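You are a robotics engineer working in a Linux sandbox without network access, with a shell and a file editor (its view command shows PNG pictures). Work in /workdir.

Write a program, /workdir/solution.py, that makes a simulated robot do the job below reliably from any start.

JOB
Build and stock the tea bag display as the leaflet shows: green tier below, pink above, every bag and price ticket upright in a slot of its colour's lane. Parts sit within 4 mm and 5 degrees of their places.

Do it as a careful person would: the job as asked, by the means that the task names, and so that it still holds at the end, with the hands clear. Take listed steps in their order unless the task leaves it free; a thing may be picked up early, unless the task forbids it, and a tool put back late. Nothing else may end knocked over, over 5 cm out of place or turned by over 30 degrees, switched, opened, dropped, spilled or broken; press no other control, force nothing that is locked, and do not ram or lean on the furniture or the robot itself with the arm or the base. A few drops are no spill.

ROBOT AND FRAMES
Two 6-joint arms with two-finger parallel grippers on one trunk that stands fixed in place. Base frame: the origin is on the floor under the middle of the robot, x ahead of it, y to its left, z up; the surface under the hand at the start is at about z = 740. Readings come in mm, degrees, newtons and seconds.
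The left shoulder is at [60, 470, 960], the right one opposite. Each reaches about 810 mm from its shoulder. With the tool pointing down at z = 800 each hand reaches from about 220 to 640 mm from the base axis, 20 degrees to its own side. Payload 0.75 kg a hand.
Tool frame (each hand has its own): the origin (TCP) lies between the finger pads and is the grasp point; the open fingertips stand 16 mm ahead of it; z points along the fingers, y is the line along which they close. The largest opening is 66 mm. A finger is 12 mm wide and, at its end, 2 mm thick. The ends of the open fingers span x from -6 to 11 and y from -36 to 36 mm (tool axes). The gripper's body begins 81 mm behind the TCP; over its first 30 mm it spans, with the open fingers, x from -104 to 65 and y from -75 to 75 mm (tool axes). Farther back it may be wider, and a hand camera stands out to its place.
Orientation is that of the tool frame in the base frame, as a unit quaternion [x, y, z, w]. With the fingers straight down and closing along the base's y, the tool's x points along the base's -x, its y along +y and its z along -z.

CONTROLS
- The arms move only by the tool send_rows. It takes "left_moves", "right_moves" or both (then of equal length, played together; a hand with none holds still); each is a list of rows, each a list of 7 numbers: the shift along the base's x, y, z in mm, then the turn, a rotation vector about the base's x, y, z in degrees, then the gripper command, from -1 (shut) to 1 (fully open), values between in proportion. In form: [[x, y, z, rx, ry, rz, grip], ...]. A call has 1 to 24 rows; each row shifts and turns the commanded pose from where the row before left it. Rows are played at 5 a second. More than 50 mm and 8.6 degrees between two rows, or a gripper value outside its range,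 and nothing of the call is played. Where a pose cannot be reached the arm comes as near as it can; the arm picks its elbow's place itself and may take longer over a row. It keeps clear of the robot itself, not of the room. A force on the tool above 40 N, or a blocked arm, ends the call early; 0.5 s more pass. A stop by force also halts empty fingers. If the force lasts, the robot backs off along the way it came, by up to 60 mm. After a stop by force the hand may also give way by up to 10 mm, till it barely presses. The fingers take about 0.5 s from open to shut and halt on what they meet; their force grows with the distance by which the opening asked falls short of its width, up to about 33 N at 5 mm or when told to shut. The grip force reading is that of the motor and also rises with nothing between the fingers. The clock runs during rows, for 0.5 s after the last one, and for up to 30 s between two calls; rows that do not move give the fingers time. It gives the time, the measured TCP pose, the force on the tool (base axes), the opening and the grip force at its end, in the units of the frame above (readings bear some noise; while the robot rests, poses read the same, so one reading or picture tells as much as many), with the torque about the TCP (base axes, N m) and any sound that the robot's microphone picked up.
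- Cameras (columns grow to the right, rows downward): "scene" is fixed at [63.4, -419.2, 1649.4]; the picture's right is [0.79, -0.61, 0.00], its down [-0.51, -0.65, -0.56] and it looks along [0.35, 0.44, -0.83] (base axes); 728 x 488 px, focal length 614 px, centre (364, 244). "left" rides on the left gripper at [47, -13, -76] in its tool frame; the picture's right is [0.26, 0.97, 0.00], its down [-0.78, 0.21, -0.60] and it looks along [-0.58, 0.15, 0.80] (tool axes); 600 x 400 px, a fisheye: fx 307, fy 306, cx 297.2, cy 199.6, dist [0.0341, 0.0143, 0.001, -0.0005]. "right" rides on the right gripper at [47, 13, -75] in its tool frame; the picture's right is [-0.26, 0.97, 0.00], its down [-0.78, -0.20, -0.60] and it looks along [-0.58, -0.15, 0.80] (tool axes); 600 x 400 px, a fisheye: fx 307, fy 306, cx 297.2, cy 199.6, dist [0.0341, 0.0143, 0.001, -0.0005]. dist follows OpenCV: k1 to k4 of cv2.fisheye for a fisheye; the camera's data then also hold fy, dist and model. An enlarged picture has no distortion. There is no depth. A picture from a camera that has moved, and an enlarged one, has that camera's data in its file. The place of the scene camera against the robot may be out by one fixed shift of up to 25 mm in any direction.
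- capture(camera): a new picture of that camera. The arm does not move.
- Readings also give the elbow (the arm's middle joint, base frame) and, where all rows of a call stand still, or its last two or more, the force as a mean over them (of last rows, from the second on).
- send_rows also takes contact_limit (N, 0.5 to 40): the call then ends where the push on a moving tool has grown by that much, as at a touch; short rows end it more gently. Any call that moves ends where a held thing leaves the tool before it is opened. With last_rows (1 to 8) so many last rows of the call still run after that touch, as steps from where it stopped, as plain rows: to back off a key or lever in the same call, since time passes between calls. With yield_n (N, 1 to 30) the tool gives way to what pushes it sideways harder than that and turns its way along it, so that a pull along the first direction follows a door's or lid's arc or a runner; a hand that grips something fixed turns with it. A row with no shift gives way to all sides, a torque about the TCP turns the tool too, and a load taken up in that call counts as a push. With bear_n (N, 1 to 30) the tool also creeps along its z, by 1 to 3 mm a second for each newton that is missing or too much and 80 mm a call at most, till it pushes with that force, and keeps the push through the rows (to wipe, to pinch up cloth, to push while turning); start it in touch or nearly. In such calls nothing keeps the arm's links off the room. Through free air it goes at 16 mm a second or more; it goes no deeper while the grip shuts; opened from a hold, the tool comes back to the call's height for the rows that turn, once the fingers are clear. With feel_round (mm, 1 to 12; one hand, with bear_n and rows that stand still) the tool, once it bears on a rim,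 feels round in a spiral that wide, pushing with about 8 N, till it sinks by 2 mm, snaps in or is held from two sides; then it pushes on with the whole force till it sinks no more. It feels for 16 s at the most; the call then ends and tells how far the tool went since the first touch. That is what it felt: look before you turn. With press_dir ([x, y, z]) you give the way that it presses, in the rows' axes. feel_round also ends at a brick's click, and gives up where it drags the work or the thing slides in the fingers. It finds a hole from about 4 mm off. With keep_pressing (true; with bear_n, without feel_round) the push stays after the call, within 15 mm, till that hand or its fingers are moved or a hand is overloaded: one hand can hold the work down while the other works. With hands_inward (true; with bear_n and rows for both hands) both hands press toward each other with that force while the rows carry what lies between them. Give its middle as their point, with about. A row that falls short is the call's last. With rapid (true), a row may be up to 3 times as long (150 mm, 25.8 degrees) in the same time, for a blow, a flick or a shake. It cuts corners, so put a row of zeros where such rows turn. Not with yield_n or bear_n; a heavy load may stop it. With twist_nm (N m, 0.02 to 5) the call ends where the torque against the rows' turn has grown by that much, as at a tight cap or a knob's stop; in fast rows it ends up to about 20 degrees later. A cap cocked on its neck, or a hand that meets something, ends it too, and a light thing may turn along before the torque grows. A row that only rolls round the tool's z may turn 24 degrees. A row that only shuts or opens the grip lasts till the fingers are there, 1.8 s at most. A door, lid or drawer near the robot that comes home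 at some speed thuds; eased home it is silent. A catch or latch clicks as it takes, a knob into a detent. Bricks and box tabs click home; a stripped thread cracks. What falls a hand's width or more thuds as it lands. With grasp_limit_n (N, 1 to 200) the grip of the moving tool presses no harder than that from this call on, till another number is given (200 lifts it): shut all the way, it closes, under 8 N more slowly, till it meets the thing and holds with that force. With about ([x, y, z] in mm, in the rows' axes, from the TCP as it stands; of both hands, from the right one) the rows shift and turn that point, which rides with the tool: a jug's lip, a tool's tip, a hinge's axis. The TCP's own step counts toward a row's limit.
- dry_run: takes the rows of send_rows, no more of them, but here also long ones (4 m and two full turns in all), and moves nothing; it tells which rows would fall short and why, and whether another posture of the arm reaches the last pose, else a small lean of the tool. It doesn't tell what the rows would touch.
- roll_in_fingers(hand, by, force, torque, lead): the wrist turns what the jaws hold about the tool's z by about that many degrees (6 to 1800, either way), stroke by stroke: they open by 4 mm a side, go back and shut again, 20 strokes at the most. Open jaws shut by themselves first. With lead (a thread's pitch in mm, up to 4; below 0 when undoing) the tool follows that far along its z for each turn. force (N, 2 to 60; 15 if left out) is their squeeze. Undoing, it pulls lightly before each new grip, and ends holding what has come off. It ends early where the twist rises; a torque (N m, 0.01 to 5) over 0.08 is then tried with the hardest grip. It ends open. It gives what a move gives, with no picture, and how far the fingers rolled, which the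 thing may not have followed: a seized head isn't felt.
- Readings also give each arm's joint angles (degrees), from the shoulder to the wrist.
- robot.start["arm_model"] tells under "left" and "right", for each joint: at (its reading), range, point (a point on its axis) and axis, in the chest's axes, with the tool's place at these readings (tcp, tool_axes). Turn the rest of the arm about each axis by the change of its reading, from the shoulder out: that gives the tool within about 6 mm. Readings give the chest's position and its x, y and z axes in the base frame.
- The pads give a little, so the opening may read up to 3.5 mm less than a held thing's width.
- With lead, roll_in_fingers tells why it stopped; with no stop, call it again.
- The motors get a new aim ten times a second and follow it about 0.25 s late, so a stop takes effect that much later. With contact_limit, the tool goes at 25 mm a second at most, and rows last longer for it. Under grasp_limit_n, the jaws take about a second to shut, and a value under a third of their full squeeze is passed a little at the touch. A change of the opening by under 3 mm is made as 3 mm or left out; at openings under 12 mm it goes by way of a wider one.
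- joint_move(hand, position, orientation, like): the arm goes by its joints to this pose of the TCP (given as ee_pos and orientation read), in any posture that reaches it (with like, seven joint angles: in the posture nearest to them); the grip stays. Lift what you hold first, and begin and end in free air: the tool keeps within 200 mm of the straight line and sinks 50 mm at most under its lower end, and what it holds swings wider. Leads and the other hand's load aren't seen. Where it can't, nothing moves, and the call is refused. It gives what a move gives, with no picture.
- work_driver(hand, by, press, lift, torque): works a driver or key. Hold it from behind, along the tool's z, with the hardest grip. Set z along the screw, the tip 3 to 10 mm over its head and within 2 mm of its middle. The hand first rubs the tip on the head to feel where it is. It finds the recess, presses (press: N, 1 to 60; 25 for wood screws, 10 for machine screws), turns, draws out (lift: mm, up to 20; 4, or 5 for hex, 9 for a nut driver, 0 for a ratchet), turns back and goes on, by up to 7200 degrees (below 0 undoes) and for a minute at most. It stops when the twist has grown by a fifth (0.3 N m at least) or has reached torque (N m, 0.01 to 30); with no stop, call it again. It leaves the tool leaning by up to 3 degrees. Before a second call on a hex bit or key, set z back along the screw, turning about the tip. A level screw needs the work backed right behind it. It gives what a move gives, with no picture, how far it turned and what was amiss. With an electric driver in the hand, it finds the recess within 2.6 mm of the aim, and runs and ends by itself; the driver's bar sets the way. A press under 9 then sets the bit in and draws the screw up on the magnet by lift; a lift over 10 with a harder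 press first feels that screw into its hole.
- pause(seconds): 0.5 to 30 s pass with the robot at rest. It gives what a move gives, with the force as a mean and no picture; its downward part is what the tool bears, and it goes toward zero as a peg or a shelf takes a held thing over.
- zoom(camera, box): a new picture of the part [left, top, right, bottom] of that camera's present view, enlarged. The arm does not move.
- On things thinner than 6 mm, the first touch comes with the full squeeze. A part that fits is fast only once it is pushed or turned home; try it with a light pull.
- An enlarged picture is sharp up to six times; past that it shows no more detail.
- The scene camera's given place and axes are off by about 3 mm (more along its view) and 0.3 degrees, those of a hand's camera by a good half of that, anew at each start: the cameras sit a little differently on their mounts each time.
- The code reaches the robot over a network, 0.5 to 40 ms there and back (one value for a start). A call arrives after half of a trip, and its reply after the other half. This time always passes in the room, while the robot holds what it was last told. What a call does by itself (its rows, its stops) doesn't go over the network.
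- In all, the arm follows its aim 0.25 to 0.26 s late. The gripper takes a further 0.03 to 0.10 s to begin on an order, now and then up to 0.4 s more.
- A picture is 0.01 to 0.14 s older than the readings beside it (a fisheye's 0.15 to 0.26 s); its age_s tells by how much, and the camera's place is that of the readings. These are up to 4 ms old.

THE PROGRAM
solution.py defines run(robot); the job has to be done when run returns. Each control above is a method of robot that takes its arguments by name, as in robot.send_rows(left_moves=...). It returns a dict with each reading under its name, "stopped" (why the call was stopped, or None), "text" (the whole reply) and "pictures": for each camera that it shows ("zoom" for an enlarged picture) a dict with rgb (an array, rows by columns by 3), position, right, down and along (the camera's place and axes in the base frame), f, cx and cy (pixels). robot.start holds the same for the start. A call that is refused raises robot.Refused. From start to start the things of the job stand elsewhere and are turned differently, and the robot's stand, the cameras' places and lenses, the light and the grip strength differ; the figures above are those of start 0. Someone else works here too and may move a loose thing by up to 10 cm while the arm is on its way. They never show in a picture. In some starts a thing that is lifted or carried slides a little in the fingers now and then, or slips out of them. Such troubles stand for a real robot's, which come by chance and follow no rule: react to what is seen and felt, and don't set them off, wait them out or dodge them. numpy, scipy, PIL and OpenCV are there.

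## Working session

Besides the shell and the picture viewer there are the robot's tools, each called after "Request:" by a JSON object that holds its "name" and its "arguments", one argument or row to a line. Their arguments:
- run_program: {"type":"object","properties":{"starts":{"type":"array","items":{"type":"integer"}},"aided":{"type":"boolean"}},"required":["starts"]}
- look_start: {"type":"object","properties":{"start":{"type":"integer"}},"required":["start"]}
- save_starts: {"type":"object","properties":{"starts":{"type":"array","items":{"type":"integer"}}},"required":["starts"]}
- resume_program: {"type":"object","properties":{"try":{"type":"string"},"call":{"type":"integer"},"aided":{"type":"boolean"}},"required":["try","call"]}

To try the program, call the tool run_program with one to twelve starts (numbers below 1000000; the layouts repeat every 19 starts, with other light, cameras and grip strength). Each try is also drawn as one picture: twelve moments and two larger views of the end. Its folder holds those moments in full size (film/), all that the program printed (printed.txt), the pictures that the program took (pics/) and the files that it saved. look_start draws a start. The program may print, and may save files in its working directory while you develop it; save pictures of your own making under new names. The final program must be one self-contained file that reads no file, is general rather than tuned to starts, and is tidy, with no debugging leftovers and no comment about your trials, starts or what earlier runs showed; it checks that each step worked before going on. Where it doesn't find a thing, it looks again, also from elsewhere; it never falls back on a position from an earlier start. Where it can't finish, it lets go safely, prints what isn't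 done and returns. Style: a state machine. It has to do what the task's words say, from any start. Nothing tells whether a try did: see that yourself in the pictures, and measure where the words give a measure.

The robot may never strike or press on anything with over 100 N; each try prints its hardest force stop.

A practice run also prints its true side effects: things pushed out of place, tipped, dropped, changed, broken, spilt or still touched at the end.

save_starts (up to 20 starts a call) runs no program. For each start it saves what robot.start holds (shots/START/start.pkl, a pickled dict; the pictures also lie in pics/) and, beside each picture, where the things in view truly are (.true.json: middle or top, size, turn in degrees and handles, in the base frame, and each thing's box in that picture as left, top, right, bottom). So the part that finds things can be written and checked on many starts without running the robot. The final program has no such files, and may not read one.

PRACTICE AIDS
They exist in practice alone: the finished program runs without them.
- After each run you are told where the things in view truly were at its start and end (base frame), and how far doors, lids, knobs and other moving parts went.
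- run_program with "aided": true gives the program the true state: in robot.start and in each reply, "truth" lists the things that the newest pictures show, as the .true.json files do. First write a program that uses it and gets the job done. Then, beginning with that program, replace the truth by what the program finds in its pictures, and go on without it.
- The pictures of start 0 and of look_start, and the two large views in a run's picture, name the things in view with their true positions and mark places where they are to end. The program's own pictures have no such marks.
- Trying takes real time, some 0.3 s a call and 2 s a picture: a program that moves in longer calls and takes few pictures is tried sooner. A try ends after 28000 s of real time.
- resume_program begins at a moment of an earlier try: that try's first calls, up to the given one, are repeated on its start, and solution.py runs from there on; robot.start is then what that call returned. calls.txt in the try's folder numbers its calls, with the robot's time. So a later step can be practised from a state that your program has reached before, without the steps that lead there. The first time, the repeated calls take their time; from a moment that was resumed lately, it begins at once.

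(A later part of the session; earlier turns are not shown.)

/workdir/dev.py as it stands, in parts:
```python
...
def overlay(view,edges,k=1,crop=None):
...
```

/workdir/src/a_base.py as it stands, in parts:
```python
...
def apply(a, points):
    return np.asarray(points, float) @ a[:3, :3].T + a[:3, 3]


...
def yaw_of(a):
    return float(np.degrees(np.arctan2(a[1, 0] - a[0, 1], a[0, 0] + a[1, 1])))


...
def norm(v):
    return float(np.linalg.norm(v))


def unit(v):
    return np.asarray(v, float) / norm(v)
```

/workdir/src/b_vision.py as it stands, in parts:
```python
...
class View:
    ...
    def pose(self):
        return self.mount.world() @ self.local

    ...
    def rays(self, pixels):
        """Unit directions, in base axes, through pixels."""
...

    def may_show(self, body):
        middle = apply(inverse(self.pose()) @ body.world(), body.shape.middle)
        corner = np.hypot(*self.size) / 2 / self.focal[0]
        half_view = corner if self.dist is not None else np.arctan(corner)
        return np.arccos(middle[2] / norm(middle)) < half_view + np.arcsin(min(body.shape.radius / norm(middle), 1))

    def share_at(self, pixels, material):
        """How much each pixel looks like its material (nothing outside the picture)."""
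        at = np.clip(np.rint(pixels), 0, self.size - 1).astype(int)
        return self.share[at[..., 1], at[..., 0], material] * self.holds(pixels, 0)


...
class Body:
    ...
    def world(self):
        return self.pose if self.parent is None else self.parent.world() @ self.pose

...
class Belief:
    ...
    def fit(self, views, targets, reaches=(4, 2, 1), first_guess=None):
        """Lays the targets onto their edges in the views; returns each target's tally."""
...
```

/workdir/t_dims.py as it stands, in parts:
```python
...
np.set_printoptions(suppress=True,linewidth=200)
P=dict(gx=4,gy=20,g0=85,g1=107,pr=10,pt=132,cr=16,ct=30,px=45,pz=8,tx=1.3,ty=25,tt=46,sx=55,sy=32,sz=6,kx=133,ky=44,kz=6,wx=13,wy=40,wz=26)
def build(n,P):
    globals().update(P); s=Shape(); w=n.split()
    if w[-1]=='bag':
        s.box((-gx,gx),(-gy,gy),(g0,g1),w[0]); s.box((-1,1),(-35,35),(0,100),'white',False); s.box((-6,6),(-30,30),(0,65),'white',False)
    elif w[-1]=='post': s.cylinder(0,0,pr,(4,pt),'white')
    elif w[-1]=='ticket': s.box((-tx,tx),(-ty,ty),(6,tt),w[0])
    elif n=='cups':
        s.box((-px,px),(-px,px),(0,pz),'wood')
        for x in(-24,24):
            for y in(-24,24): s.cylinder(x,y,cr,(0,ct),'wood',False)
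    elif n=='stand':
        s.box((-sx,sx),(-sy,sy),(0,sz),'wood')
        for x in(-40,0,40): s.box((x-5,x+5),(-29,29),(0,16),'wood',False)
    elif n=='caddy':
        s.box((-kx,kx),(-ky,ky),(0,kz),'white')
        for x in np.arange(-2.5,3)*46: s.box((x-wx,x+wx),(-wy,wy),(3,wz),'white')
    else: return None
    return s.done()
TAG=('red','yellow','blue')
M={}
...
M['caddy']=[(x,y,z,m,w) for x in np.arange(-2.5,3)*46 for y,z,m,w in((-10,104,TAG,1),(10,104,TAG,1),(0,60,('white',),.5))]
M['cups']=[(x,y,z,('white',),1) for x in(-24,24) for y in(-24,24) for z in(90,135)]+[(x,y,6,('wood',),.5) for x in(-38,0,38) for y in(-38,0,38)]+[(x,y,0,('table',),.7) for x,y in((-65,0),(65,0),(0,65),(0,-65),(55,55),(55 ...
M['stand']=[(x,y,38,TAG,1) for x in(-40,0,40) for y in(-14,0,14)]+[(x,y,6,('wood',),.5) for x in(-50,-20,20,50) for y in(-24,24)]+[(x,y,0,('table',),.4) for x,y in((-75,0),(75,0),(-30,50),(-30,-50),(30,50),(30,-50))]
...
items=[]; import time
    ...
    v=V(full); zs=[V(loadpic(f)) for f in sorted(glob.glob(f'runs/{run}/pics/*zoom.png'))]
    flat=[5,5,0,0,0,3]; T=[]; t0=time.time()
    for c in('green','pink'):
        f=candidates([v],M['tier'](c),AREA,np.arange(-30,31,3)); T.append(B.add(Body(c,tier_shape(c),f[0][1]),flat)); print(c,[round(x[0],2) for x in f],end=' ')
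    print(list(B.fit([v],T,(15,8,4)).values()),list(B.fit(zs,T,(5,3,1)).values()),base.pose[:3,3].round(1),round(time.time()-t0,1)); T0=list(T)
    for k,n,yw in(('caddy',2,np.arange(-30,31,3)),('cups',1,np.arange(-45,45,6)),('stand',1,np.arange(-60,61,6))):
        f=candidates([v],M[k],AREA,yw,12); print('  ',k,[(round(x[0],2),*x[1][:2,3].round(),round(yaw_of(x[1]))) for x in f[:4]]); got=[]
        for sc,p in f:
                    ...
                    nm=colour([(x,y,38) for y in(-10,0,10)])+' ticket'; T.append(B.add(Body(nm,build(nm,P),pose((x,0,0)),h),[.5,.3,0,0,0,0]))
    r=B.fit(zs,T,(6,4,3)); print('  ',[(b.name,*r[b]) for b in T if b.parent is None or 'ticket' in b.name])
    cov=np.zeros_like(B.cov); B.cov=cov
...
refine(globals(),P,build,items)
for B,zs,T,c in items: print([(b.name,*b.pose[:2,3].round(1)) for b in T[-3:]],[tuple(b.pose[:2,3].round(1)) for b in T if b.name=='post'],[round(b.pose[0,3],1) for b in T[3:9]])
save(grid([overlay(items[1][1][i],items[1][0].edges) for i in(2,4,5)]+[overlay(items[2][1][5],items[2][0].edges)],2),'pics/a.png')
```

View /workdir/pics/a.png

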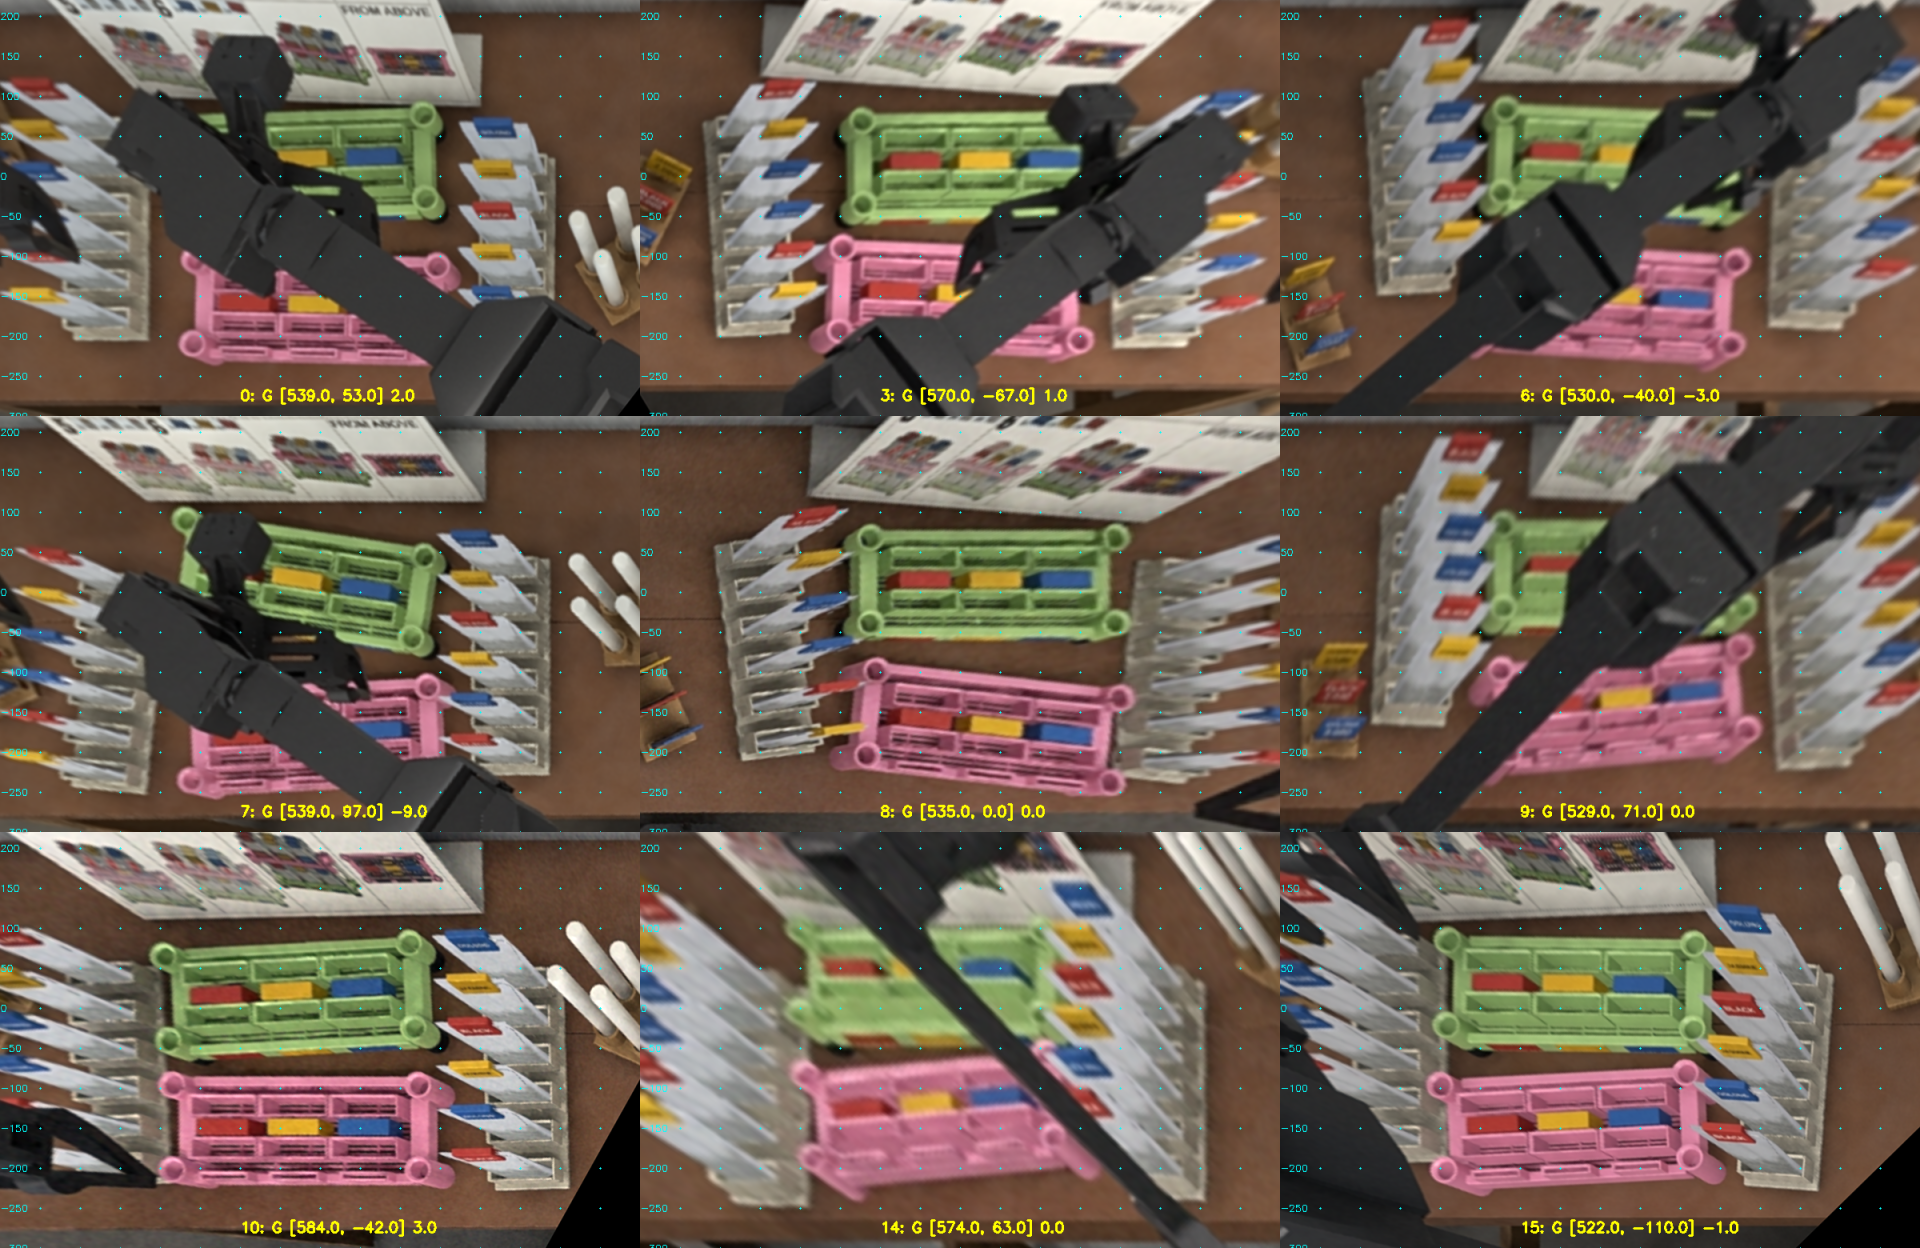

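```bash
cd /workdir && python3 - <<'E'
s=open('t_dims.py').read()
s=s.replace("'wood')\n","'brown',False)\n").replace("'wood',False","'brown',False")
a=s.index("M['cups']="); b=s.index("AREA=")
s=s[:a]+'''M['cups']=[(x,y,z,('white',),1) for x in(-24,24) for y in(-24,24) for z in(50,90,135)]+[(x,y,10,('brown',),.4) for x in(-42,0,42) for y in(-42,0,42)]+[(x,y,135,('white',),-.5) for x,y in((-55,0),(55,0),(0,55),(0,-55),(0,0))]
M['stand']=[(x,y,38,TAG,1) for x in(-40,0,40) for y in(-16,0,16)]+[(x,y,30,('brown',),.5) for x in(-40,0,40) for y in(-36,36)]
'''+s[b:]
s=s.replace("P=dict(gx=4,gy=20,g0=85,g1=107","P=dict(gx=3.9,gy=20.7,g0=78.7,g1=103.9").replace("kx=133,ky=44,kz=6,wx=13,wy=40,wz=26","kx=135.5,ky=46,kz=2,wx=13,wy=40,wz=24")
s=s.replace("[(round(x[0],2),*x[1][:2,3].round(),round(yaw_of(x[1]))) for x in f[:4]]","[(round(x[0],2),*x[1][:2,3].round().tolist(),round(yaw_of(x[1]))) for x in f[:4]]").replace("(b.name,*r[b])","(b.name,*r[b].tolist())").replace("if b.parent is None or 'ticket' in b.name","if b.name=='post' or 'ticket' in b.name")
s=s.replace("r=B.fit(zs,T,(6,4,3))","r=B.fit(zs,T,(10,6,4,3))").replace("flat=[5,5,0,0,0,3]","flat=[9,9,0,0,0,6]")
s=s.replace("b.pose[:2,3].round(1))","b.pose[:2,3].round(1).tolist())").replace(",[round(b.pose[0,3],1) for b in T[3:9]]","").replace("; print(c,[round(x[0],2) for x in f],end=' ')","").replace("print(list(B.fit([v],T,(15,8,4)).values()),list(B.fit(zs,T,(5,3,1)).values()),base.pose[:3,3].round(1),round(time.time()-t0,1))","B.fit([v],T,(15,8,4)); B.fit(zs,T,(5,3,1))")
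s=s.replace("for i in(2,4,5)]+[overlay(items[2][1][5],items[2][0].edges)]","for i in(4,5)]+[overlay(items[2][1][i],items[2][0].edges) for i in (4,5)]")
open('t_dims.py','w').write(s)
E
python3 t_dims.py
```

```text
   caddy [(1.0, 476.0, 328.0, 3), (1.0, 432.0, -180.0, -6), (0.83, 476.0, -184.0, 0), (0.83, 432.0, 328.0, 3)]
   cups [(0.98, 424.0, -316.0, 33), (0.96, 404.0, -316.0, 21), (0.86, 360.0, 272.0, -3), (0.81, 436.0, 676.0, 3)]
   stand [(0.91, 592.0, 472.0, 24), (0.82, 600.0, 492.0, 24), (0.75, 640.0, 504.0, 18), (0.72, 620.0, 476.0, 54)]
   [('post', 0, 0), ('post', 0, 0), ('post', 0, 0), ('post', 0, 0), ('blue ticket', 3, 10), ('red ticket', 14, 20), ('yellow ticket', 5, 19)]
   caddy [(1.0, 444.0, 188.0, 3), (1.0, 468.0, -300.0, 0), (0.99, 472.0, -320.0, 0), (0.83, 512.0, -300.0, 6)]
   cups [(0.83, 592.0, -476.0, -3), (0.82, 576.0, -448.0, -9), (0.81, 664.0, -48.0, -3), (0.81, 508.0, 224.0, -3)]
   stand [(0.9, 516.0, 352.0, 30), (0.75, 560.0, 368.0, 30), (0.69, 488.0, 320.0, 30), (0.67, 540.0, 384.0, 30)]
   [('post', 31, 35), ('post', 37, 37), ('post', 10, 12), ('post', 38, 39), ('blue ticket', 0, 0), ('red ticket', 0, 0), ('yellow ticket', 0, 0)]
   caddy [(1.0, 452.0, 244.0, 0), (0.93, 460.0, 264.0, 0), (0.83, 500.0, 244.0, -3), (0.83, 404.0, 244.0, 0)]
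   cups [(0.85, 444.0, -332.0, 33), (0.84, 388.0, 596.0, 15), (0.82, 448.0, -388.0, -3), (0.82, 456.0, -368.0, 21)]
   stand [(0.91, 560.0, 376.0, 24), (0.79, 568.0, 396.0, 12), (0.78, 568.0, 356.0, -48), (0.78, 480.0, 332.0, -12)]
   [('post', 0, 0), ('post', 2, 53), ('post', 11, 57), ('post', 16, 79), ('blue ticket', 20, 47), ('red ticket', 43, 78), ('yellow ticket', 34, 71)]
   caddy [(1.0, 512.0, 208.0, 0), (1.0, 496.0, -292.0, 0), (0.86, 560.0, 208.0, 0), (0.84, 468.0, 204.0, 9)]
   cups [(0.91, 612.0, -488.0, 27), (0.9, 604.0, -440.0, 3), (0.85, 616.0, -464.0, 3), (0.83, 624.0, -444.0, 39)]
   stand [(0.83, 532.0, 328.0, -30), (0.75, 576.0, 324.0, -24), (0.73, 520.0, 168.0, 6), (0.71, 568.0, 168.0, 6)]
   [('post', 6, 6), ('post', 31, 36), ('post', 0, 6), ('post', 0, 31), ('blue ticket', 0, 0), ('red ticket', 0, 0), ('yellow ticket', 0, 0)]
0 13025 mad mm 0.082
1 13036 mad mm 0.077
2 13014 mad mm 0.074
3 13013 mad mm 0.074
4 13011 mad mm 0.073
5 12997 mad mm 0.073
6 13004 mad mm 0.073
gx=3.90(±0.01), gy=20.74(±0.02), g0=78.24(±0.09), g1=103.43(±0.09), pr=10.11(±0.05), pt=132.10(±2.91), cr=16.00(±4.00), ct=30.00(±4.00), px=45.00(±4.00), pz=8.00(±4.00), tx=1.88(±2.16), ty=24.35(±1.68), tt=49.86(±2.71), sx=55.00(±4.00), sy=32.00(±4.00), sz=6.00(±4.00), kx=135.75(±0.05), ky=46.37(±0.06), kz=0.34(±0.19), wx=13.00(±0.05), wy=40.39(±0.06), wz=23.53(±0.13)
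[('blue ticket', -40.2, 0.0), ('red ticket', 0.1, -0.0), ('yellow ticket', 40.1, -0.0)] [(-24.0, -24.0), (-24.0, 24.0), (24.0, -24.0), (24.0, 24.0)]
[('blue ticket', -40.0, 0.0), ('red ticket', 0.0, 0.0), ('yellow ticket', 40.0, 0.0)] [(-24.1, -24.0), (-24.0, 24.0), (24.0, -24.0), (24.0, 24.0)]
[('blue ticket', -40.7, 0.2), ('red ticket', -0.3, -0.3), ('yellow ticket', 41.0, 0.1)] [(-24.0, -24.0), (-24.0, 24.0), (24.0, -23.8), (23.9, 23.7)]
[('blue ticket', -40.0, 0.0), ('red ticket', 0.0, 0.0), ('yellow ticket', 40.0, 0.0)] [(-24.0, -24.0), (-24.0, 24.0), (24.0, -24.0), (24.0, 24.0)]
```

View /workdir/pics/a.png

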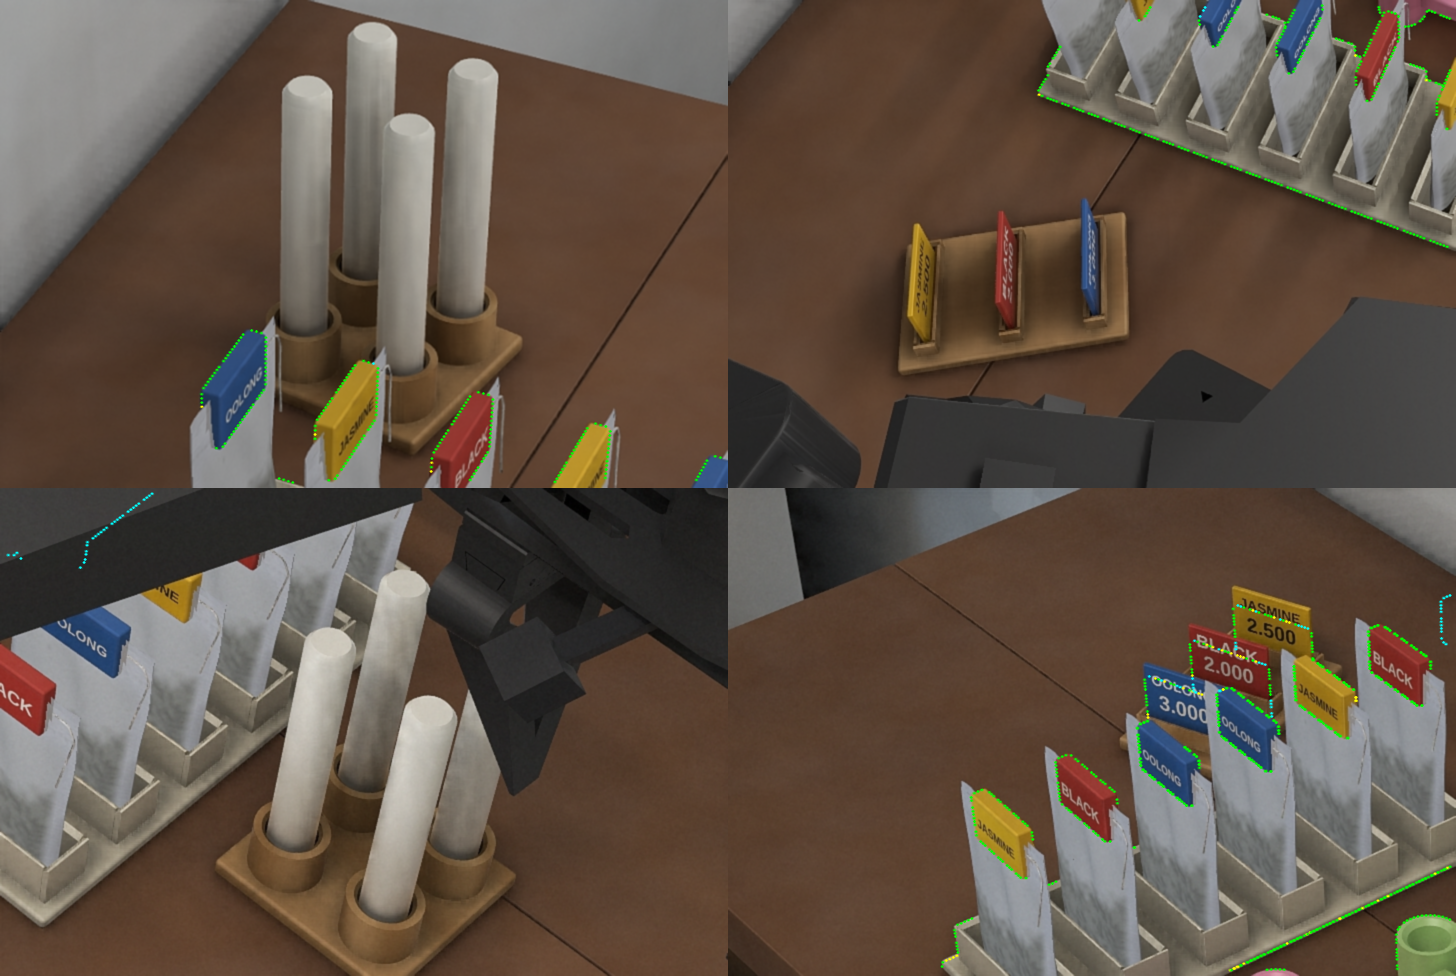

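```bash
cd /workdir && python3 - <<'E'
s=open('src/b_vision.py').read()
a=s.index("    def may_show"); b=s.index("    def share_at")
s=s[:a]+'''    def may_show(self, body):
        to_body = apply(body.world(), body.shape.middle) - self.pose()[:3, 3]
        middle, corner = self.rays([self.size / 2, (0, 0)])
        half_view = np.arccos(middle @ corner) + np.arcsin(min(body.shape.radius / norm(to_body), 1))
        return np.arccos(middle @ unit(to_body)) < half_view

'''+s[b:]
open('src/b_vision.py','w').write(s)
s=open('t_dims.py').read()
s=s.replace("tt=46","tt=52").replace("(x,y,38,TAG,1)","(x,y,z,TAG,.5)").replace("for y in(-16,0,16)]+[(x,y,30","for y in(-18,0,18) for z in(26,48)]+[(x,y,30").replace("(10,6,4,3)","(16,12,8,6,4,3)")
open('t_dims.py','w').write(s)
E
python3 t_dims.py
```

```text
   caddy [(1.0, 476.0, 328.0, 3), (1.0, 432.0, -180.0, -6), (0.83, 476.0, -184.0, 0), (0.83, 432.0, 328.0, 3)]
   cups [(0.98, 424.0, -316.0, 33), (0.96, 404.0, -316.0, 21), (0.86, 360.0, 272.0, -3), (0.81, 436.0, 676.0, 3)]
   stand [(0.86, 592.0, 480.0, 18), (0.69, 636.0, 492.0, 18), (0.66, 604.0, 456.0, 48), (0.62, 612.0, 488.0, 18)]
   [('post', 67, 67), ('post', 64, 64), ('post', 119, 120), ('post', 139, 139), ('blue ticket', 60, 73), ('red ticket', 77, 82), ('yellow ticket', 69, 82)]
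   caddy [(1.0, 444.0, 188.0, 3), (1.0, 468.0, -300.0, 0), (0.99, 472.0, -320.0, 0), (0.83, 512.0, -300.0, 6)]
   cups [(0.83, 592.0, -476.0, -3), (0.82, 576.0, -448.0, -9), (0.81, 664.0, -48.0, -3), (0.81, 508.0, 224.0, -3)]
   stand [(0.76, 516.0, 352.0, 36), (0.69, 548.0, 376.0, 36), (0.61, 480.0, 328.0, 36), (0.61, 576.0, -392.0, 18)]
   [('post', 150, 160), ('post', 121, 124), ('post', 96, 99), ('post', 158, 164), ('blue ticket', 67, 73), ('red ticket', 71, 75), ('yellow ticket', 73, 76)]
   caddy [(1.0, 452.0, 244.0, 0), (0.93, 460.0, 264.0, 0), (0.83, 500.0, 244.0, -3), (0.83, 404.0, 244.0, 0)]
   cups [(0.85, 444.0, -332.0, 33), (0.84, 388.0, 596.0, 15), (0.82, 448.0, -388.0, -3), (0.82, 456.0, -368.0, 21)]
   stand [(0.79, 560.0, 368.0, 18), (0.7, 564.0, 392.0, 12), (0.69, 584.0, 328.0, -18), (0.69, 584.0, 400.0, 18)]
   [('post', 124, 171), ('post', 2, 126), ('post', 7, 107), ('post', 24, 138), ('blue ticket', 25, 62), ('red ticket', 75, 83), ('yellow ticket', 64, 79)]
   caddy [(1.0, 512.0, 208.0, 0), (1.0, 496.0, -292.0, 0), (0.86, 560.0, 208.0, 0), (0.84, 468.0, 204.0, 9)]
   cups [(0.91, 612.0, -488.0, 27), (0.9, 604.0, -440.0, 3), (0.85, 616.0, -464.0, 3), (0.83, 624.0, -444.0, 39)]
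   stand [(0.66, 568.0, 316.0, -30), (0.65, 532.0, 336.0, -24), (0.6, 520.0, 172.0, 18), (0.59, 608.0, -372.0, 12)]
   [('post', 0, 46), ('post', 124, 155), ('post', 42, 47), ('post', 1, 153), ('red ticket', 73, 80), ('yellow ticket', 75, 79), ('yellow ticket', 0, 80)]
0 15011 mad mm 0.085
1 14946 mad mm 0.077
2 14922 mad mm 0.074
3 14922 mad mm 0.072
4 14947 mad mm 0.072
5 14943 mad mm 0.072
6 14934 mad mm 0.072
gx=3.89(±0.01), gy=20.74(±0.02), g0=78.24(±0.09), g1=103.44(±0.09), pr=10.06(±0.02), pt=131.63(±1.19), cr=16.00(±4.00), ct=30.00(±4.00), px=45.00(±4.00), pz=8.00(±4.00), tx=1.11(±0.07), ty=24.51(±0.06), tt=58.49(±1.25), sx=55.00(±4.00), sy=32.00(±4.00), sz=6.00(±4.00), kx=135.76(±0.05), ky=46.38(±0.06), kz=0.35(±0.18), wx=13.01(±0.05), wy=40.39(±0.06), wz=23.56(±0.13)
[('blue ticket', -43.5, -0.2), ('red ticket', -0.0, 0.0), ('yellow ticket', 43.5, 0.2)] [(-24.0, -24.0), (-24.0, 24.0), (24.0, -24.0), (24.0, 24.0)]
[('blue ticket', -43.5, -0.1), ('red ticket', -0.0, 0.1), ('yellow ticket', 43.5, 0.1)] [(-24.1, -24.0), (-24.0, 24.0), (24.0, -24.1), (24.1, 24.1)]
[('blue ticket', -42.5, 0.1), ('red ticket', -0.4, -0.3), ('yellow ticket', 42.8, 0.3)] [(-23.9, -24.0), (-24.0, 24.1), (24.0, -24.1), (23.9, 24.0)]
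[('red ticket', -41.9, 0.1), ('yellow ticket', 1.9, -0.1), ('yellow ticket', 40.0, 0.0)] [(-23.6, -24.0), (-19.3, 24.0), (23.6, -23.7), (19.3, 23.7)]
```

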